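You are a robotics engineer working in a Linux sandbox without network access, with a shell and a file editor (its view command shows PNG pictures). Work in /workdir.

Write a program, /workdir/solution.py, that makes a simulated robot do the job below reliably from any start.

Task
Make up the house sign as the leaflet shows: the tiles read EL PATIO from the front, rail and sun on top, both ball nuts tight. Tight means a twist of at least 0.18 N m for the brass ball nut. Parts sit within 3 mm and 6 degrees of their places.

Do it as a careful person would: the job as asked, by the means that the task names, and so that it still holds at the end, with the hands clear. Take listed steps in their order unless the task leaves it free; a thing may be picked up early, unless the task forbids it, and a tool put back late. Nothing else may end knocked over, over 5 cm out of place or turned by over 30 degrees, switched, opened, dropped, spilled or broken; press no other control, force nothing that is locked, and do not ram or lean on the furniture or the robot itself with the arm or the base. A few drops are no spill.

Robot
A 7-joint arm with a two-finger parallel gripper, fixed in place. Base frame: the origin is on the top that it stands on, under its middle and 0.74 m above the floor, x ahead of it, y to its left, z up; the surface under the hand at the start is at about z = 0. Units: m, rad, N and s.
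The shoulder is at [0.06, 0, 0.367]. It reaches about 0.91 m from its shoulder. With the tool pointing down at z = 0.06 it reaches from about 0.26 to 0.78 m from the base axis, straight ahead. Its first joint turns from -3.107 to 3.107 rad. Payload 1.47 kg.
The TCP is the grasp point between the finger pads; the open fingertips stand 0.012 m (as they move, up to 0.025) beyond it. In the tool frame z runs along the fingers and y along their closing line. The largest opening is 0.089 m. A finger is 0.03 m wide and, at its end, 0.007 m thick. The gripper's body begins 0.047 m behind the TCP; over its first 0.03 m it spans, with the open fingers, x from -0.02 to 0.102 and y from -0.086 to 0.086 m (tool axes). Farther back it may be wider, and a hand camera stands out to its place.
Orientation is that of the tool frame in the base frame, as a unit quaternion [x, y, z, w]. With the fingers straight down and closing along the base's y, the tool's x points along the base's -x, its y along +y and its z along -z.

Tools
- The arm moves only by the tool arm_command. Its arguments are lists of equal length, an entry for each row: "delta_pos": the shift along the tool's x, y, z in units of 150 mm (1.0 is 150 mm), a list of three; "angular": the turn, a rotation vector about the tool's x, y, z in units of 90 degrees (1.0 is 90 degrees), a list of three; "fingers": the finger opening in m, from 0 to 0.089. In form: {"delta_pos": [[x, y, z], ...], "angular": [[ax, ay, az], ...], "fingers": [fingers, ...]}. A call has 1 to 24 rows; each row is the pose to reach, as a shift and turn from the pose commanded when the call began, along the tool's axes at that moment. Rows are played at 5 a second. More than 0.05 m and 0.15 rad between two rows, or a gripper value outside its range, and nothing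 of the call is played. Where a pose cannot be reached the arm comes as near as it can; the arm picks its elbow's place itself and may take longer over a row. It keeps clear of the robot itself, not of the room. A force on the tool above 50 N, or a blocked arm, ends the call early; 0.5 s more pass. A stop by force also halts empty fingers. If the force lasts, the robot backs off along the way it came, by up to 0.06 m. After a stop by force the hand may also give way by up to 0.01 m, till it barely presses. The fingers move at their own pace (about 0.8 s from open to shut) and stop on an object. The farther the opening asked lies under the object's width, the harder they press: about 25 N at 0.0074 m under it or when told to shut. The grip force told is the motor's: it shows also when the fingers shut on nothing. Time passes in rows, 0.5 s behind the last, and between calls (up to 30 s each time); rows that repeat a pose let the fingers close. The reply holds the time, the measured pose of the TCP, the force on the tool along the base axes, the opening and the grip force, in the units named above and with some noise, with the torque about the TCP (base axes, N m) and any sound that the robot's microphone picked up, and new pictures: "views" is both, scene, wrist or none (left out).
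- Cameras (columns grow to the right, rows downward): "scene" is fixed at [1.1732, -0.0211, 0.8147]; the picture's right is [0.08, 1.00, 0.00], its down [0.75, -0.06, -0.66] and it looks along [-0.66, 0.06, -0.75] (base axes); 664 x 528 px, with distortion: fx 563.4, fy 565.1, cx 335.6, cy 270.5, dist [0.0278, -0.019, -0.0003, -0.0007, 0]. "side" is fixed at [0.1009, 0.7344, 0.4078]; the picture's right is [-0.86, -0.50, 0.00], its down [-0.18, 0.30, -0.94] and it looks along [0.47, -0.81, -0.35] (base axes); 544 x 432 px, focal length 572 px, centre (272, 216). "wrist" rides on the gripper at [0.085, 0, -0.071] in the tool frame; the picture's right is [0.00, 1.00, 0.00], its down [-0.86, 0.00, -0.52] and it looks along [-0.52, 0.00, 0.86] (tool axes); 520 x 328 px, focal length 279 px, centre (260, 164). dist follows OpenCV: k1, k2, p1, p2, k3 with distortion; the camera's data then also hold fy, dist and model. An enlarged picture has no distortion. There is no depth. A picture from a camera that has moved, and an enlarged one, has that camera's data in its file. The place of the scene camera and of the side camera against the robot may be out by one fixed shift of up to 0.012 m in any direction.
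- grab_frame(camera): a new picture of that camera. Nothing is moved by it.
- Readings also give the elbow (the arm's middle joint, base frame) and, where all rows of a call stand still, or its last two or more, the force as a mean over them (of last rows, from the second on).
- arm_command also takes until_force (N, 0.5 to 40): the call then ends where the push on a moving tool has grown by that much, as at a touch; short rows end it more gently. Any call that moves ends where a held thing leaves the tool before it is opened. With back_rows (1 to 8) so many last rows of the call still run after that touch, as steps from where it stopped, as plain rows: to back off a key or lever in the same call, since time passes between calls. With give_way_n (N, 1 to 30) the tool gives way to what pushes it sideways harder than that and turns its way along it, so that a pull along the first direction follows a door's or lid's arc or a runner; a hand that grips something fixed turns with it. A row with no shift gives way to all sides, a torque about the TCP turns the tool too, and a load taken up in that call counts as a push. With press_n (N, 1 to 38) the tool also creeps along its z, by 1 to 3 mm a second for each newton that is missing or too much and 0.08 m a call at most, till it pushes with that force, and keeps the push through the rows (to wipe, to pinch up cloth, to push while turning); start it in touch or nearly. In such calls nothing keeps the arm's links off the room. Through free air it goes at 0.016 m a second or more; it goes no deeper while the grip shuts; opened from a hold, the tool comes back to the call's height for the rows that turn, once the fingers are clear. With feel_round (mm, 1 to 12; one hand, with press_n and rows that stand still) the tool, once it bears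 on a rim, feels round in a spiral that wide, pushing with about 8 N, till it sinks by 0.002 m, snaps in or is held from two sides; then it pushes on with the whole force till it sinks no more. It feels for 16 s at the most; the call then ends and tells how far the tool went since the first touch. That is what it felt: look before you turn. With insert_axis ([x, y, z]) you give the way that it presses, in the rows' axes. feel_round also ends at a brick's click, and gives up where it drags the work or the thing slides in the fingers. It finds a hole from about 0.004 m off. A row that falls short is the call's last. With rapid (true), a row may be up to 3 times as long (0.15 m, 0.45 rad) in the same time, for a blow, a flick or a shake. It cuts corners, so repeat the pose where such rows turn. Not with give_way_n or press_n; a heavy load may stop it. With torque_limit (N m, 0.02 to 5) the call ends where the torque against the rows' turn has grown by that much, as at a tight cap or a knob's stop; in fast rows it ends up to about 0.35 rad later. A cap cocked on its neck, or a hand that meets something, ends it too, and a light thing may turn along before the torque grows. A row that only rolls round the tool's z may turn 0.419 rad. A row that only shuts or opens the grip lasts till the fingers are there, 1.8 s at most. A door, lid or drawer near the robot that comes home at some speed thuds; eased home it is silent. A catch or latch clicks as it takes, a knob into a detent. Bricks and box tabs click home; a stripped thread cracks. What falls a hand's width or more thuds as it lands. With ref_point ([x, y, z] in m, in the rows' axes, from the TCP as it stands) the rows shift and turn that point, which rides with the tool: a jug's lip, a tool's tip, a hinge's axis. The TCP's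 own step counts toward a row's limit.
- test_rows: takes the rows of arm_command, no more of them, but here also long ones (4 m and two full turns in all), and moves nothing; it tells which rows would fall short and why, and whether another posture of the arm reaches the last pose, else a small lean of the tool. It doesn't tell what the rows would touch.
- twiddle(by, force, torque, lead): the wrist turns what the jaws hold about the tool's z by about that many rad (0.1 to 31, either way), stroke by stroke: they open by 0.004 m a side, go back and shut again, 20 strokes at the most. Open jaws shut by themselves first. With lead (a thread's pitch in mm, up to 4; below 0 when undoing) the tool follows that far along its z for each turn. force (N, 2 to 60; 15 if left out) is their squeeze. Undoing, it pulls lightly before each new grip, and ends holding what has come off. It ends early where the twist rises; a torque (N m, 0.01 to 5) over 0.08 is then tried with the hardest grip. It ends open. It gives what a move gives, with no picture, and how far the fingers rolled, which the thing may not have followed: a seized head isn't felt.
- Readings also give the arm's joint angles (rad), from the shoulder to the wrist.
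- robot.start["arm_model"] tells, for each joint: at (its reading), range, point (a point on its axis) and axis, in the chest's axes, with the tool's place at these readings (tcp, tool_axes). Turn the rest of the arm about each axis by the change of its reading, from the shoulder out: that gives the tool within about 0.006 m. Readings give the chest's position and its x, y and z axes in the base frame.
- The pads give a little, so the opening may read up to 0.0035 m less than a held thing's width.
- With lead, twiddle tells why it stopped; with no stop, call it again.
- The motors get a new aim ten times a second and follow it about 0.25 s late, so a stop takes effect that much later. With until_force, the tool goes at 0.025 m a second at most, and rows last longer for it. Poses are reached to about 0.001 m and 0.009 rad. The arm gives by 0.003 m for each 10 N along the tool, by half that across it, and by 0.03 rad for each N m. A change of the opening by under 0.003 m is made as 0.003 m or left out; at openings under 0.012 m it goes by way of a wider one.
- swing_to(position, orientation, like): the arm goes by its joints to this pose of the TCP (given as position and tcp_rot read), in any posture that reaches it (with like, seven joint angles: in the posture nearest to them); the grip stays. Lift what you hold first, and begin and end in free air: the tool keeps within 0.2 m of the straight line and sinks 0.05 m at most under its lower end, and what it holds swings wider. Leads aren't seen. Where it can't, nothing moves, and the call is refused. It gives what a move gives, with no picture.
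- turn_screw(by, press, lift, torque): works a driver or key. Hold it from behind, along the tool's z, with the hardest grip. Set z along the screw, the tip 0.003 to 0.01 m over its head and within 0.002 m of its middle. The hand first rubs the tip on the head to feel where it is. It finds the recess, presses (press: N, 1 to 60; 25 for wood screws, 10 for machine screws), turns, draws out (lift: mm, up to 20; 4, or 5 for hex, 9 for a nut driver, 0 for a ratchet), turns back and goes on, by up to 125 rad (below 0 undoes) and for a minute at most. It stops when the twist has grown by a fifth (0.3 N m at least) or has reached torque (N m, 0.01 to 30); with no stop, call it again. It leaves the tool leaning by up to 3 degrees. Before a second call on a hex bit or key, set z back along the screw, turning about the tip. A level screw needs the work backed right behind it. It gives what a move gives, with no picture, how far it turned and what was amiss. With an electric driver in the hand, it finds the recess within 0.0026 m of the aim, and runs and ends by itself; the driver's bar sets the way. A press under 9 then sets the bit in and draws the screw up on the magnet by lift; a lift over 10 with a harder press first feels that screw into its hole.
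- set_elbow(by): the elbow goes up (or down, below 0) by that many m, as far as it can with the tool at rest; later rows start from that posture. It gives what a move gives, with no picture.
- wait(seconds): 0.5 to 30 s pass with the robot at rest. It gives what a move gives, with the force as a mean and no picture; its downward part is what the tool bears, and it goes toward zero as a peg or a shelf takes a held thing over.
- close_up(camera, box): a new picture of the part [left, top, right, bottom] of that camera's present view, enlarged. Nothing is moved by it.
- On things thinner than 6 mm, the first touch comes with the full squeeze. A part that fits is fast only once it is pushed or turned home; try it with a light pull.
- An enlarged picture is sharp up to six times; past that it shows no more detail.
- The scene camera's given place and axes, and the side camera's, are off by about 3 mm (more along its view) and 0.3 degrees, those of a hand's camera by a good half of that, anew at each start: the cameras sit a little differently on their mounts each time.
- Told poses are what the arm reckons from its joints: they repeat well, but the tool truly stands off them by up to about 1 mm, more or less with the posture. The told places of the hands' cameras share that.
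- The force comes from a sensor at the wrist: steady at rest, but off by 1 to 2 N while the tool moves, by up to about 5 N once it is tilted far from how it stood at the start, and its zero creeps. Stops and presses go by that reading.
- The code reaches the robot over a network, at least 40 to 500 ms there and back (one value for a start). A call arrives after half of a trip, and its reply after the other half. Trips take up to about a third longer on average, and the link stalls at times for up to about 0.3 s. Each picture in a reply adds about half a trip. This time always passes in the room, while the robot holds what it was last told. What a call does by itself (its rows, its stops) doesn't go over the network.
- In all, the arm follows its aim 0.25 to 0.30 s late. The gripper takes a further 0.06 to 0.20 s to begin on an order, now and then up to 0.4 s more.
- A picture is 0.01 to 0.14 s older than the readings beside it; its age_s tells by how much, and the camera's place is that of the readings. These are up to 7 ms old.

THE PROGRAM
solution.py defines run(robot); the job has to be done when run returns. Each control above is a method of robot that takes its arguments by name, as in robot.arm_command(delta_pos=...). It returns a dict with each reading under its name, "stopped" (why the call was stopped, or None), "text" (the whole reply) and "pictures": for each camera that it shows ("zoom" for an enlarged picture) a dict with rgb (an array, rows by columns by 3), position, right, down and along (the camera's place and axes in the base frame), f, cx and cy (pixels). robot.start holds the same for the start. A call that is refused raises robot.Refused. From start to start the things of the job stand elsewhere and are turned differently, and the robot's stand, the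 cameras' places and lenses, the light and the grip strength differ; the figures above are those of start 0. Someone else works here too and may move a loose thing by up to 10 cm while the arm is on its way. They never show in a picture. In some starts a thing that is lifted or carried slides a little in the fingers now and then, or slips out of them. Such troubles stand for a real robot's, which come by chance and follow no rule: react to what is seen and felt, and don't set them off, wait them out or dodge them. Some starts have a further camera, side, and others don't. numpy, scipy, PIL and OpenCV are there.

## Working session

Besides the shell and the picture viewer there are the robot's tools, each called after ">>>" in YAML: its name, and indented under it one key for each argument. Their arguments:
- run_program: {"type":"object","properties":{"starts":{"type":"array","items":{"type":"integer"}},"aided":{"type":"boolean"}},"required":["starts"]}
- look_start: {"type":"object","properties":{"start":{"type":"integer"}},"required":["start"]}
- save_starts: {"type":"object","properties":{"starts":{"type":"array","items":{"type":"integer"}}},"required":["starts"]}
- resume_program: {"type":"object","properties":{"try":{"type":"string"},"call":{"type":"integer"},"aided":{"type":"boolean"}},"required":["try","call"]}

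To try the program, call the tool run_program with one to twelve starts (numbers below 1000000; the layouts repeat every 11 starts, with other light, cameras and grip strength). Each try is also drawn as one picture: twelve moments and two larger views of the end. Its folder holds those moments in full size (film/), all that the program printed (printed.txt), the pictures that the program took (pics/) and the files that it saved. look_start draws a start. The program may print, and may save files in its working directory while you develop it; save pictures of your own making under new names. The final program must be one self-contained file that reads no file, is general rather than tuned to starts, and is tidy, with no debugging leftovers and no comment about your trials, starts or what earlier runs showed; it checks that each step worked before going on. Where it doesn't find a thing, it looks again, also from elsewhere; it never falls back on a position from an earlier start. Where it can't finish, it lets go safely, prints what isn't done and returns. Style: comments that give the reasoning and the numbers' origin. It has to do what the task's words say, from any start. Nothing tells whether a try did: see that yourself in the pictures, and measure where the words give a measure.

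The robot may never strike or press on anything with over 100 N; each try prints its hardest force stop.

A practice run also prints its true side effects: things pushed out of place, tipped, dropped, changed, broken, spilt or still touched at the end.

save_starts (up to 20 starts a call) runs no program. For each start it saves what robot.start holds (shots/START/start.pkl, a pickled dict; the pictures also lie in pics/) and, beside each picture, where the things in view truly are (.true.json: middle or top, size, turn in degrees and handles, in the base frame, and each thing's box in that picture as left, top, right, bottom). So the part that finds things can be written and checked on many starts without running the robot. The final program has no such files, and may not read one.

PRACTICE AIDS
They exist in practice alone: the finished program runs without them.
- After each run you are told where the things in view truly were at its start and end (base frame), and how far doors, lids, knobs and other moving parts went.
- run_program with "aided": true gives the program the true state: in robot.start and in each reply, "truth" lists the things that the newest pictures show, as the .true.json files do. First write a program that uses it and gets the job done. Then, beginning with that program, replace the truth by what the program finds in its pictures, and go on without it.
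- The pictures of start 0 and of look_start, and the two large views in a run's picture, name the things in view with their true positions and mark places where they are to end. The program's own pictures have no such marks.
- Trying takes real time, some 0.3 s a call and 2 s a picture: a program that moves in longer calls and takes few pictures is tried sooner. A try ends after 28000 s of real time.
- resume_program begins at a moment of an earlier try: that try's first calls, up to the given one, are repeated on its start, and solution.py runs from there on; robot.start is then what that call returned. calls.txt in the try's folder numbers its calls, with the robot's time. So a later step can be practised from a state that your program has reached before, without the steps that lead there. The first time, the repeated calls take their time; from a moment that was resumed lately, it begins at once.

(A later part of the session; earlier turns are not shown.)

```bash
cd /workdir && ls && wc -l src/*
```

```text
bak
build.py
cstat.py
dev.py
e1.py
e2.py
e3.py
e4.py
ed.py
kd.py
kin.py
lg.sh
m_all.py
m_frame.py
m_orth.py
mont.py
off.py
pics
runs
shots
solution.py
src
start0
t_L.py
t_L2.py
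t_a.py
t_ag.py
t_cal.py
t_g.py
t_hand.py
t_hand2.py
t_held.py
t_in.py
t_leaf.py
t_leaf2.py
t_lie.py
t_mv.py
t_nut.py
t_nut2.py
t_p1.py
t_p2.py
t_p3.py
t_p4.py
t_screw.py
t_screw2.py
t_search.py
t_st.py
t_st2.py
t_tr.py
t_v1.py
t_w.py
x_drop.py
x_drop2.py
x_rest.py
xlib.py
   96 src/a_head.py
  181 src/b_shapes.py
   21 src/b_shapes0.py
   89 src/c_search.py
  233 src/c_vision.py
  157 src/d_arm.py
   37 src/e_reading.py
  307 src/f_bench.py
  430 src/g_job.py
   73 src/z_dev.py
 1624 total
```

```bash
cd /workdir && cat src/a_head.py src/d_arm.py
```

```text
"""Make up the house sign: ten tiles, the top rail, two ball nuts and the sun.

The hand camera finds every part by fitting the outline of a simple solid model to
its pictures. Each part is looked at again just before it is gripped, measured once
more in the fingers, and set down by touch. Lengths are in m, angles in rad.
"""
from collections import namedtuple
from contextlib import suppress
from functools import lru_cache
from itertools import chain, islice, product

import cv2
import numpy as np
from scipy.optimize import linear_sum_assignment
from scipy.spatial.transform import Rotation

UP = np.array([0.0, 0.0, 1.0])
DEG = np.pi / 180


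class Trouble(Exception):
    """A step did not work; the text says which."""


class Mishap(Trouble):
    """A part was missed, lost or would not go in, and may be tried again."""


# --------------------------------------------------------------------------------------
# Poses, as 4 x 4 matrices
# --------------------------------------------------------------------------------------

def shift(x=0.0, y=0.0, z=0.0):
    pose = np.eye(4)
    pose[:3, 3] = x, y, z
    return pose


def turn(x=0.0, y=0.0, z=0.0):
    """The turn by a rotation vector."""
    pose = np.eye(4)
    pose[:3, :3] = cv2.Rodrigues(np.array([x, y, z], float))[0]
    return pose


def inverse(pose):
    back = np.eye(4)
    back[:3, :3] = pose[:3, :3].T
    back[:3, 3] = -pose[:3, :3].T @ pose[:3, 3]
    return back


def carry(pose, points):
    return np.asarray(points, float) @ pose[:3, :3].T + pose[:3, 3]


def rotation_vector(pose):
    return Rotation.from_matrix(pose[:3, :3]).as_rotvec()


def heading(pose):
    return np.arctan2(pose[1, 0], pose[0, 0])


def wrapped(angle):
    return (angle + np.pi) % (2 * np.pi) - np.pi


def on_table(x, y, yaw=0.0):
    return shift(x, y) @ turn(z=yaw)


HALF_TURN = turn(z=np.pi)


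def raised(pose, height):
    return shift(z=height) @ pose


def pointing_down(yaw, lean=0.0):
    """The tool with its x (the camera's side) toward yaw; a lean swings the fingers that way."""
    return turn(z=yaw) @ turn(x=np.pi) @ turn(y=lean)


def between(first, last, share):
    pose = first @ turn(*share * rotation_vector(inverse(first) @ last))
    pose[:3, 3] = first[:3, 3] + share * (last[:3, 3] - first[:3, 3])
    return pose


def gap(first, last):
    """Distance and angle between two poses."""
    step = inverse(first) @ last
    return np.linalg.norm(step[:3, 3]), np.linalg.norm(rotation_vector(step))


# --------------------------------------------------------------------------------------
# The arm
# --------------------------------------------------------------------------------------

def pose_from(position, axes):
    pose = shift(*position)
    pose[:3, :3] = Rotation.from_matrix(np.column_stack(axes)).as_matrix()
    return pose


def camera_pose(picture):
    return pose_from(picture["position"], [picture["right"], picture["down"], picture["along"]])


class Kinematics:
    """The robot's model of its arm, used to tell beforehand what it reaches and where it passes."""

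    def __init__(self, start):
        model, chest = start["arm_model"], np.array(start["chest position"])
        self.reference = np.array(model["at"])
        self.lowest, self.highest = np.array(model["range"]).T + [[0.12], [-0.12]]
        self.lowest[3] = 0.65          # the elbow is straight at 0.4, and the tool sluggish near that
        self.points = np.array(model["point"]) + chest
        self.axes = np.array(model["axis"]) / np.linalg.norm(model["axis"], axis=1)[:, None]
        self.tool = pose_from(model["tcp"] + chest, model["tool_axes"])

    def forward(self, joints):
        """The tool's pose, and a point and the axis of each joint."""
        pose, points, axes = np.eye(4), [], []
        for point, axis, angle in zip(self.points, self.axes, joints - self.reference):
            points.append(carry(pose, point))
            axes.append(pose[:3, :3] @ axis)
            step = turn(*axis * angle)
            step[:3, 3] = point - step[:3, :3] @ point
            pose = pose @ step
        return pose @ self.tool, np.array(points), np.array(axes)

    def azimuth(self, point):
        return np.arctan2(*(point - self.points[0])[1::-1])

    def solve(self, goal, joints=None):
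        """Joints for a tool pose, with the elbow on top; None where it is out of reach."""
        if joints is None:
            azimuth = self.azimuth(carry(goal, [0, 0, -0.25]))      # of the wrist
            joints = np.array([azimuth, 0.4, 0, 1.8, 0, 1.0, wrapped(azimuth - heading(goal))])
        for _ in range(40):        # damped Newton steps; a radian counts as 0.3 m
            pose, points, axes = self.forward(joints)
            miss = np.append(goal[:3, 3] - pose[:3, 3], 0.3 * rotation_vector(goal @ inverse(pose)))
            slope = np.vstack([np.cross(axes, pose[:3, 3] - points).T, 0.3 * axes.T])
            back = slope.T @ np.linalg.inv(slope @ slope.T + 1e-4 * np.eye(6))
            step = back @ miss - (np.eye(7) - back @ slope)[2] * 0.5 * joints[2]
            before = joints
            joints = np.clip(joints + step * 0.3 / max(0.3, np.abs(step).max()), self.lowest, self.highest)
            if np.abs(joints - before).max() < 5e-4:
                break
        return joints if np.linalg.norm(miss) < 0.0008 else None

    def limb_spheres(self, joints):
        """Generous spheres round the wrist and the forearm."""
        _, points, axes = self.forward(joints)
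        middles = [points[5] - back * axes[4] for back in np.arange(0, 0.35, 0.04)]
        middles += [points[6] - back * axes[6] for back in (0.04, 0.08)]
        return np.column_stack([middles, np.full(len(middles), 0.065)])


class Hand:
    """Moves the tool and the fingers, and takes pictures with the hand camera."""

    def __init__(self, robot):
        self.robot = robot
        self.arm = Kinematics(robot.start)
        self.note(robot.start)
        self.aim, self.fingers = self.pose, min(self.opening, FULLY_OPEN)
        self.picture = robot.start["pictures"]["wrist"]
        self.mount = inverse(self.arm.tool) @ camera_pose(self.picture)
        self.correction = np.eye(4)
        self.gripped = None            # the opening at which a part is held

    def note(self, reply):
        self.pose = pose_from(reply["position"], Rotation.from_quat(reply["tcp_rot"]).as_matrix().T)
        self.joints, self.opening = np.array(reply["joint angles"]), reply["opening"]
        self.force, self.torque = np.array(reply["force"]), np.array(reply["ft_torque"])
        return reply

    def check_grip(self):
        """The opening is steady to 0.5 mm while a part is held, so a change means a slip."""
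        if self.gripped and abs(self.opening - self.gripped) > 0.0015:
            self.gripped = None
            raise Mishap("it slipped")

    def rows(self, poses, **options):
        """Play poses along a line as rows; returns why the call was stopped, or None.

        Rows count from the pose last commanded, which is not told and so is tracked here.
        After a touch it lies on the line, as far on as the tool got.
        """
        steps = [inverse(self.aim) @ pose for pose in poses]
        reply = self.note(self.robot.arm_command(
            delta_pos=[(step[:3, 3] / 0.15).tolist() for step in steps],
            angular=[(rotation_vector(step) / (90 * DEG)).tolist() for step in steps],
            fingers=[float(self.fingers)] * len(steps), **options))
        line, made = steps[-1][:3, 3], (inverse(self.aim) @ self.pose)[:3, 3]
        share = made @ line / (line @ line + 1e-12) if reply["stopped"] else 1.0
        self.aim = between(self.aim, poses[-1], share)
        if gap(self.aim, self.pose)[0] > 0.003:
            self.aim = self.pose
        self.check_grip()
        return reply["stopped"]

    def move(self, goal, step=0.03, **options):
        """Go straight to a pose in rows of that length; returns why it was stopped, or None."""
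        distance, angle = gap(self.aim, goal)
        count = int(np.ceil(max(distance / step, angle / 0.1) - 1e-6))
        poses = [between(self.aim, goal, share) for share in np.linspace(0, 1, count + 1)[1:]]
        for first in range(0, count, 24):
            stopped = self.rows(poses[first:first + 24], **options)
            if stopped:
                return stopped
        return None

    def swing(self, goal, joints, splits=3):
        """Go to a pose by the joints. A swing that the robot finds too wide is made in halves."""
        try:
            reply = self.note(self.robot.swing_to(position=goal[:3, 3].tolist(), like=joints.tolist(),
                                                  orientation=Rotation.from_matrix(goal[:3, :3]).as_quat().tolist()))
        except self.robot.Refused as refusal:
            log("refused", refusal)  # dev
            if splits == 0:
                raise Trouble(f"a swing was refused ({refusal})") from refusal
            half_way = (self.joints + joints) / 2
            return (self.swing(self.arm.forward(half_way)[0], half_way, splits - 1)
                    or self.swing(goal, joints, splits - 1))
        self.aim = self.pose if reply["stopped"] else goal
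        self.check_grip()
        return reply["stopped"]

    def set_fingers(self, opening):
        self.fingers, self.gripped = opening, None
        self.rows([self.aim] * 2)

    def rest(self):
        self.note(self.robot.wait(seconds=0.5))

    def look(self, point=None, zoom=1):
        """A picture, enlarged round a point if asked."""
        self.rest()
        if zoom == 1:
            picture = self.robot.grab_frame(camera="wrist")["pictures"]["wrist"]
        else:
            size = np.array(self.picture["rgb"].shape[1::-1])
            local = carry(inverse(self.pose @ self.mount), point)
            half = size / 2 / zoom
            middle = np.clip(size / 2 + self.picture["f"] * local[:2] / local[2], half, size - half)
            box = np.append(middle - half, middle + half).tolist()
            picture = self.robot.close_up(camera="wrist", box=box)["pictures"]["zoom"]
        told = camera_pose(picture)
        return View(picture, told, self.correction, told @ inverse(self.mount), self.opening)
```

```bash
cd /workdir && cat src/b_shapes.py src/c_vision.py
```

```text
# --------------------------------------------------------------------------------------
# Shapes. A solid is the convex hull of its vertices; a shape is a list of solids about the
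# middle of the thing's underside, x along the lettering and y toward the back.
# The sizes were measured on enlarged pictures of the parts.
# --------------------------------------------------------------------------------------

def box(x, y, z):
    """Corners of a box; each argument is a range, or half a width about zero."""
    ranges = [(-side, side) if np.isscalar(side) else sorted(side) for side in (x, y, z)]
    return np.array(np.meshgrid(*ranges, indexing="ij"), float).reshape(3, -1).T


def about(middle, half):
    return middle - half, middle + half


def cylinder(radius, z, x=0.0):
    angles = np.arange(32) * np.pi / 16
    return np.array([[x + radius * np.cos(a), radius * np.sin(a), height]
                     for height in z for a in angles])


def ball(radius, z):
    heights = np.linspace(-1, 1, 500)
    angles = np.arange(500) * 2.39996          # the golden angle spreads the points evenly
    rings = np.sqrt(1 - heights ** 2)
    return radius * np.column_stack([rings * np.cos(angles), rings * np.sin(angles), heights]) + z * UP


def placed(pose, solids):
    return [carry(pose, solid) for solid in solids]


TILE_WIDTH, TILE_THICKNESS, TILE_HEIGHT = 0.035, 0.008, 0.075
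TILE = [box(TILE_WIDTH / 2, TILE_THICKNESS / 2, (0, TILE_HEIGHT))]
TILE_TOP = [box(TILE_WIDTH / 2, TILE_THICKNESS / 2, about(TILE_HEIGHT, 0))]

POSTS = (-0.204, 0.204)
POST_TOP, STUD_TOP = 0.089, 0.122
POCKET_DEPTH = 0.014       # of the frame's pockets, the stands' slots and the sun's socket alike
POCKETS = [shift((place - 4.5) * 0.0382, 0, 0.022) for place in range(10)]
FRAME = [box(0.2118, 0.0096, (0.012, 0.022)), box(0.195, 0.0096, (0.022, 0.036))]
FRAME += [box(about(x, 0.0137), 0.0447, (0, 0.012)) for x in (-0.150, 0.150)]
FRAME += [box(about(x, 0.0068), 0.0068, (0.022, POST_TOP)) for x in POSTS]
FRAME += [cylinder(0.0028, (POST_TOP, 0.105), x) for x in POSTS]
SCREW_HEADS = [cylinder(0.004, (0.0125, 0.013), x) + [0, y, 0] for x in (-0.150, 0.150) for y in (-0.032, 0.032)]
THREADS = [cylinder(0.003, (0.105, STUD_TOP), x) for x in POSTS]

SLOTS = [shift(x, -0.045, 0.012) for x in (-0.05, 0, 0.05)]
SLOTS += [shift(x, 0.045, 0.012) for x in (-0.025, 0.025)]
TILE_STAND = [box(0.0776, 0.0626, (0, 0.012)), box(0.074, about(-0.045, 0.0096), (0.012, 0.026)),
              box(0.049, about(0.045, 0.0096), (0.012, 0.026))]

RAIL_WIDTH, RAIL_HEIGHT = 0.022, 0.018
SOCKET = shift(z=RAIL_HEIGHT)
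RAIL = [box(0.194, RAIL_WIDTH / 2, (0, RAIL_HEIGHT)), box(0.0145, 0.0076, (RAIL_HEIGHT, 0.032))]
RAIL += [cylinder(RAIL_WIDTH / 2, (0, RAIL_HEIGHT), x) for x in POSTS]
RAIL_LYING = shift(z=RAIL_WIDTH / 2) @ turn(x=np.pi / 2) @ shift(z=-RAIL_HEIGHT / 2)
# On its edge, the rail rights itself from up to 42 degrees, where its middle is over that edge.
RAIL_SET_UP = [shift(y=-RAIL_WIDTH / 2) @ turn(x=tilt * DEG) @ shift(y=RAIL_WIDTH / 2) for tilt in (0, 15, 30)]

BALL_RADIUS, BALL_MIDDLE = 0.014, 0.029
NUT = [ball(BALL_RADIUS, BALL_MIDDLE), cylinder(0.0108, (0, 0.016))]
NUT_AS_SEEN = [ball(0.0133, BALL_MIDDLE), NUT[1]]      # the ball's rim mirrors the table
NUT_LYING = shift(z=BALL_RADIUS) @ turn(y=83 * DEG) @ shift(z=-BALL_MIDDLE)      # on ball and collar

SUN_THICKNESS, SUN_MIDDLE = 0.006, 0.036
SUN_SLOT = shift(z=0.012)
SUN_STAND = [box(0.0294, 0.0248, (0, 0.012)), box(0.0166, 0.0096, (0.012, 0.026))]
SUN_RAY = np.vstack([box(0.0035, 0.0022, (0.014, 0.014)), box(0.001, 0.0022, (0.027, 0.027))])
SUN = [box(0.010, SUN_THICKNESS / 2, (0, 0.024)),
       carry(shift(z=SUN_MIDDLE) @ turn(x=np.pi / 2), cylinder(0.015, about(0, SUN_THICKNESS / 2)))]
SUN += [carry(shift(z=SUN_MIDDLE) @ turn(y=step * 30 * DEG), SUN_RAY) for step in range(-4, 5)]

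# The leaflet is a board that leans back on a prop; for clearance it is taken as stairs.
LEAFLET_FOOT, LEAFLET_TOP, LEAFLET_HEIGHT = -0.0965, 0.057, 0.265
LEAFLET_BOARD = [np.vstack([box(0.21, about(LEAFLET_FOOT, 0.001), (0, 0)),
                            box(0.21, about(LEAFLET_TOP, 0.001), (LEAFLET_HEIGHT, LEAFLET_HEIGHT))])]
LEAFLET = [box(0.215, (LEAFLET_FOOT + (LEAFLET_TOP - LEAFLET_FOOT) * step / 12, 0.1),
               (0, LEAFLET_HEIGHT * (step + 1) / 12)) for step in range(12)]

# The robot's own plinth, its foot, its column and the mast beside it, in the base frame.
PLINTH = [box((-0.16, 0.148), (-0.13, 0.21), (0.068, 0.10)), box(0.11, 0.11, (0, 0.07)),
          box(about(0.06, 0.062), 0.062, (0.10, 0.42)), box((-0.10, 0.02), (0.10, 0.20), (0.10, 0.9))]

FULLY_OPEN = 0.089


def finger_tip(opening):
    """How far the tips stand beyond the TCP: they swing on 55 mm links, from 12 to 25 mm."""
    return np.sqrt(0.055 ** 2 - (opening / 2 - 0.009) ** 2) - 0.030


def finger_shape(opening):
    """Pads, their backings, knuckles and links, in the tool frame."""
    half, tip = opening / 2, finger_tip(opening)
    parts = [box(0.015, (half, half + 0.0068), (tip - 0.040, tip)),
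             box(0.0078, (half + 0.0068, half + 0.0132), (tip - 0.040, tip - 0.007)),
             box(0.014, (half + 0.003, half + 0.022), (tip - 0.055, tip - 0.036)),
             box(0.014, (0.008, min(half + 0.05, 0.086)), (-0.075, tip - 0.054))]
    return parts + [part * [1, -1, 1] for part in parts]


# The gripper's body in three widths, the box on its back, the camera and its bracket.
HAND = [box(0.026, 0.053, (-0.085, -0.047)), box(0.034, 0.053, (-0.125, -0.085)),
        box(0.041, 0.058, (-0.19, -0.125)), box((-0.06, -0.03), 0.018, (-0.125, -0.075)),
        box((0.068, 0.108), 0.017, (-0.10, -0.056)), box((0.035, 0.08), 0.008, (-0.13, -0.085))]

AMPLE = 0.03       # wider gaps than this are not told apart


def spheres(shape, largest=0.012):
    """Rows of x, y, z and radius: spheres that fill the boxes round the solids, and their corners."""
    rows = []
    for solid in shape:
        low, high = solid.min(axis=0), solid.max(axis=0)
        rows.append(np.column_stack([box(*zip(low, high)), np.zeros(8)]))
        radius = min(largest, (high - low).min() / 2)
        counts = np.ceil((high - low - 2 * radius) / (1.3 * radius) - 1e-6).astype(int) + 1
        lines = map(np.linspace, low + radius, high - radius, counts)
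        rows.append(np.array(np.meshgrid(*lines, radius)).reshape(4, -1).T)
    return np.vstack(rows)


@lru_cache(maxsize=None)
def finger_spheres(opening):
    return spheres(finger_shape(opening))


class Thing:
    """Something on the table. One that sits in a holder, or in the hand, follows that holder."""

    def __init__(self, name, shape, place, holder=None):
        self.name, self.shape, self.spheres = name, shape, spheres(shape)
        self.seat(holder, place)
        low, high = (np.array([end(solid, axis=0) for solid in shape]) for end in (np.min, np.max))
        self.middles, self.halves = (low + high) / 2, (high - low) / 2
        self.bounds = low.min(axis=0), high.max(axis=0)

    def seat(self, holder, place):
        self.holder, self.place = holder, place

    @property
    def pose(self):
        return self.holder.pose @ self.place if self.holder else self.place

    @property
    def position(self):
        return self.pose[:3, 3]

    @property
    def middle(self):
        return carry(self.pose, np.mean(self.bounds, axis=0))

    @property
    def upright(self):
        return self.pose[2, 2] > 0.7

    @property
    def solids(self):
        return placed(self.pose, self.shape)

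    def clearance(self, balls):
        """The least gap between spheres and the boxes round the solids, up to AMPLE."""
        local, reach = carry(inverse(self.pose), balls[:, :3]), balls[:, 3:] + AMPLE
        near = np.all((local > self.bounds[0] - reach) & (local < self.bounds[1] + reach), axis=1)
        beyond = np.abs(local[near, None] - self.middles) - self.halves
        gaps = np.linalg.norm(np.maximum(beyond, 0), axis=2) + np.minimum(beyond.max(axis=2), 0)
        return np.min(gaps - balls[near, 3:], initial=AMPLE)


def solids_of(things):
    return [solid for thing in things for solid in thing.solids]


def clearance(balls, things):
    return min(thing.clearance(balls) for thing in things)


def moved_spheres(pose, balls):
    return np.column_stack([carry(pose, balls[:, :3]), balls[:, 3]])
# --------------------------------------------------------------------------------------
# Pictures and outline fitting
# --------------------------------------------------------------------------------------

# Colours are taken relative to the table's green in the same picture, which removes
# exposure and colour cast. So measured, (red, green, blue) is about (1, 1, 1) for the
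# table, (0.4, 0.33, 0.4) for black iron, (0.9, 0.55, 0.5) for wood, (1.5, 0.9, 0.8) for
# the tiles' bare clay and (1.0, 0.7, 0.4) for brass. Each material below is a map from 0
# to 1, with its ramp set between the material and what may lie beside it.

def relative_colour(rgb):
    colour = cv2.GaussianBlur(rgb.astype(np.float32) + 1, (0, 0), 0.8)
    coarse = cv2.blur(colour, (7, 7))[::4, ::4].reshape(-1, 3)
    coarse = coarse[coarse[:, 1] > 0.6 * np.median(coarse[:, 1])]
    greenness = np.log(coarse[:, 1] / np.maximum(coarse[:, 0], 0.9 * coarse[:, 2]))
    table = coarse[greenness > np.percentile(greenness, 93) - 0.07]
    return colour / np.median(table, axis=0)


def ramp(value, nothing, full):
    return np.clip((value - nothing) / (full - nothing), 0, 1)


def sombre(red, green, blue):
    """Iron, wood, clay or brass against the table, even where the table lies in shadow."""
    return ramp(2.5 * green - 1.5 * np.maximum(red, blue), 0.95, 0.22)


def iron(red, green, blue):
    return ramp(green, 0.62, 0.42) * ramp((red + blue) / green, 2.1, 2.25) * ramp(red / blue, 1.5, 1.25)


def not_table(red, green, blue):
    return ramp(np.maximum(red, blue) - green, 0.06, 0.22)


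def brass(red, green, blue):
    return ramp(blue / green, 0.80, 0.66) * ramp(red / green, 1.1, 1.25)


def wood(red, green, blue):
    """Wood and clay, which differ only in brightness."""
    return ramp(red / green, 1.25, 1.45) * ramp(blue / green, 0.66, 0.78) * ramp(blue / green, 1.1, 1.0)


# The next four are left unclipped, so that an edge lies just where they fall most steeply.

def dusky(red, green, blue):
    """Iron against anything else."""
    return 1.3 * (1 - red)


def ruddy(red, green, blue):
    return 2.2 * (1 - green / red)


def golden(red, green, blue):
    return 2.0 * (1 - blue / red)


def glowing(red, green, blue):
    """The bare top of a tile against its stand."""
    return (2 * red - green) / 1.3


def clay(red, green, blue):
    return ramp(2 * red - green, 1.3, 1.8)


def steel(red, green, blue):
    return ramp(np.minimum(red, blue), 0.5, 1.3)


def paper(red, green, blue):
    return ramp(np.minimum(red, blue) / green, 1.02, 1.07) * ramp(green, 0.6, 0.8)


WEAKEST_EDGE = 0.2        # step in a material's map over four pixels


class View:
    """An undistorted picture and its camera; x runs right, y down and z along the view."""

    def __init__(self, picture, told, correction, tool, opening):
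        self.rgb = picture["rgb"]
        self.colour = relative_colour(self.rgb)
        self.f = picture["f"]
        self.middle = np.array([picture["cx"], picture["cy"]]) - 0.5    # in array indices
        self.size = np.array(self.rgb.shape[1::-1])
        self.told, self.pose, self.tool = told, told @ correction, tool
        self.hidden = placed(tool, finger_shape(opening))

    def project(self, points, pose=None):
        """Pixels and depths of points."""
        pose = self.pose if pose is None else pose
        local = (points - pose[:3, 3]) @ pose[:3, :3]
        depth = np.maximum(local[..., 2], 0.004)
        return self.middle + self.f * local[..., :2] / depth[..., None], depth

    def map(self, material):
        return material(*cv2.split(self.colour))

    def shows(self, pixels, border=2):
        return np.all((pixels >= border) & (pixels <= self.size - 1 - border), axis=-1)

    def hull(self, solid):
        """Indices and pixels of a solid's outline, and the outward normals of its sides."""
        pixels = self.project(solid)[0]
        index = cv2.convexHull(pixels.astype(np.float32), returnPoints=False)[:, 0]
        corners = pixels[index]
        sides = np.roll(corners, -1, axis=0) - corners
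        normals = sides[:, ::-1] * [1, -1] / (np.linalg.norm(sides, axis=1)[:, None] + 1e-9)
        return index, corners, normals

    def cover(self, solids):
        """Mask of the pixels that the solids cover."""
        mask = np.zeros(self.rgb.shape[:2], np.uint8)
        for solid in solids:
            corners = np.clip(self.hull(solid)[1], -2e4, 2e4)
            cv2.fillConvexPoly(mask, np.round(corners * 8).astype(np.int32), 1, shift=3)
        return mask


def sample(image, pixels):
    """Bilinear values of an image at a grid of pixels."""
    pixels = pixels.astype(np.float32)
    return cv2.remap(image, pixels[..., 0], pixels[..., 1], cv2.INTER_LINEAR,
                     borderMode=cv2.BORDER_REPLICATE)


def within(hull, pixels, margin=0.0):
    _, corners, normals = hull
    return (pixels @ normals.T - np.sum(corners * normals, axis=1)).max(axis=1) < margin


def outline(view, solids, blockers, spacing=5):
    """Points on the joint outline of convex solids, leaving out what blockers overlap.

    A point is given by two vertices and its share of the way between them, so that it
    moves with the model. Returns these, and the point's outward normal in the picture.
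    """
    hulls = [view.hull(solid) for solid in solids]
    others = [view.hull(solid) for solid in list(blockers) + view.hidden]
    found, offset = [], 0
    for solid, hull in zip(solids, hulls):
        index, corners, normals = hull
        after = np.roll(index, -1)
        lengths = np.linalg.norm(np.roll(corners, -1, axis=0) - corners, axis=1)
        ends = np.cumsum(lengths)
        way = np.arange(spacing / 2, min(ends[-1], 2e4), spacing)
        side = np.searchsorted(ends, way)
        share = 1 - (ends[side] - way) / lengths[side]
        points = solid[index[side]] * (1 - share[:, None]) + solid[after[side]] * share[:, None]
        pixels = view.project(points)[0]
        free = view.shows(pixels, 4)
        for other in hulls:
            if other is not hull:
                free &= ~within(other, pixels + 2 * normals[side])
        for other in others:
            free &= ~within(other, pixels, 4)
        found.append(np.column_stack([index[side] + offset, after[side] + offset, share,
                                      normals[side]])[free])
        offset += len(solid)
    found = np.vstack(found)
    return found[:, 0].astype(int), found[:, 1].astype(int), found[:, 2:3], found[:, 3:]


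def nearest_edges(image, pixels, normals, reach):
    """How many pixels along each normal the image falls most steeply, and by how much."""
    half = int(np.ceil(reach.max())) + 4
    steps = np.arange(-half, half + 1)
    profiles = sample(image, pixels[:, None] + steps[None, :, None] * normals[:, None])
    fall = profiles[:, :-4] - profiles[:, 4:]
    steps = steps[2:-2]
    liking = fall * np.exp(-0.5 * (steps / reach[:, None]) ** 2) * (np.abs(steps) <= reach[:, None])
    liking = liking[:, 1:-1] * (fall[:, 1:-1] >= np.maximum(fall[:, :-2], fall[:, 2:]))
    rows, best = np.arange(len(fall)), np.argmax(liking, axis=1) + 1
    before, peak, after = (fall[rows, best + k] for k in (-1, 0, 1))
    bend = np.minimum(before + after - 2 * peak, -1e-6)      # a parabola finds the peak between pixels
    return steps[best] + np.clip(0.5 * (before - after) / bend, -1, 1), peak * (liking.max(axis=1) > 0)


def fit_outline(views, model, leeway, material, reach, blockers=(), camera=None):
    """Fit a model's outline to the edges in the views, searching ever more narrowly.

    model(values, view) gives the solids; the values start at zero and are expected within
    their leeway. camera(values, view) may give the camera's pose. Returns the values and
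    the share of the outline that then lies on an edge, short sides counting like long ones.
    """
    leeway = np.array(leeway, float)
    values = np.zeros(len(leeway))
    images = [cv2.GaussianBlur(view.map(material), (0, 0), 1.2) for view in views]

    def pixels_of(trial, view, first, second, share):
        vertices = np.vstack(model(trial, view))
        points = vertices[first] * (1 - share) + vertices[second] * share
        return view.project(points, camera(trial, view) if camera else None)

    agreement = 0.0
    for width in np.geomspace(reach, 0.0008, 7):
        misses, slopes, scales, votes, total = [], [], [], [], 0.0
        for view, image in zip(views, images):
            if camera:
                view.pose = camera(values, view)
            *points, normals = outline(view, model(values, view), blockers)
            if len(normals) == 0:
                continue
            pixels, depth = pixels_of(values, view, *points)
            size = depth / view.f
            miss, strength = nearest_edges(image, pixels, normals, np.clip(width / size, 2.5, 90))
            good = strength > WEAKEST_EDGE
            slope = [np.sum((pixels_of(values + step, view, *points)[0] - pixels) * normals, axis=1)
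                     for step in np.diag(leeway * 1e-3)]
            misses.append((miss * size)[good])
            slopes.append((np.array(slope).T * size[:, None] * 1e3)[good])
            scales.append(np.maximum(size, width / 3)[good])
            vote = 1 / (np.sum(normals @ normals.T > 0.9, axis=1) + 5)
            votes.append(vote[good])
            total += vote.sum()
        if sum(map(len, misses)) < 12:
            return values, 0.0
        miss, slope, scale = np.concatenate(misses), np.vstack(slopes), np.concatenate(scales)
        step = np.zeros(len(values))
        for _ in range(8):       # least squares with Cauchy weights, so that stray edges count little
            weight = 1 / (scale ** 2 + (miss - slope @ step) ** 2)
            weighted = slope.T * weight
            step = np.linalg.solve(weighted @ slope + np.eye(len(step)),
                                   weighted @ miss - values / leeway)
        values = values + step * leeway
        agreement = np.concatenate(votes) @ (np.abs(miss - slope @ step) < scale + 0.0003) / total
    return values, agreement
```

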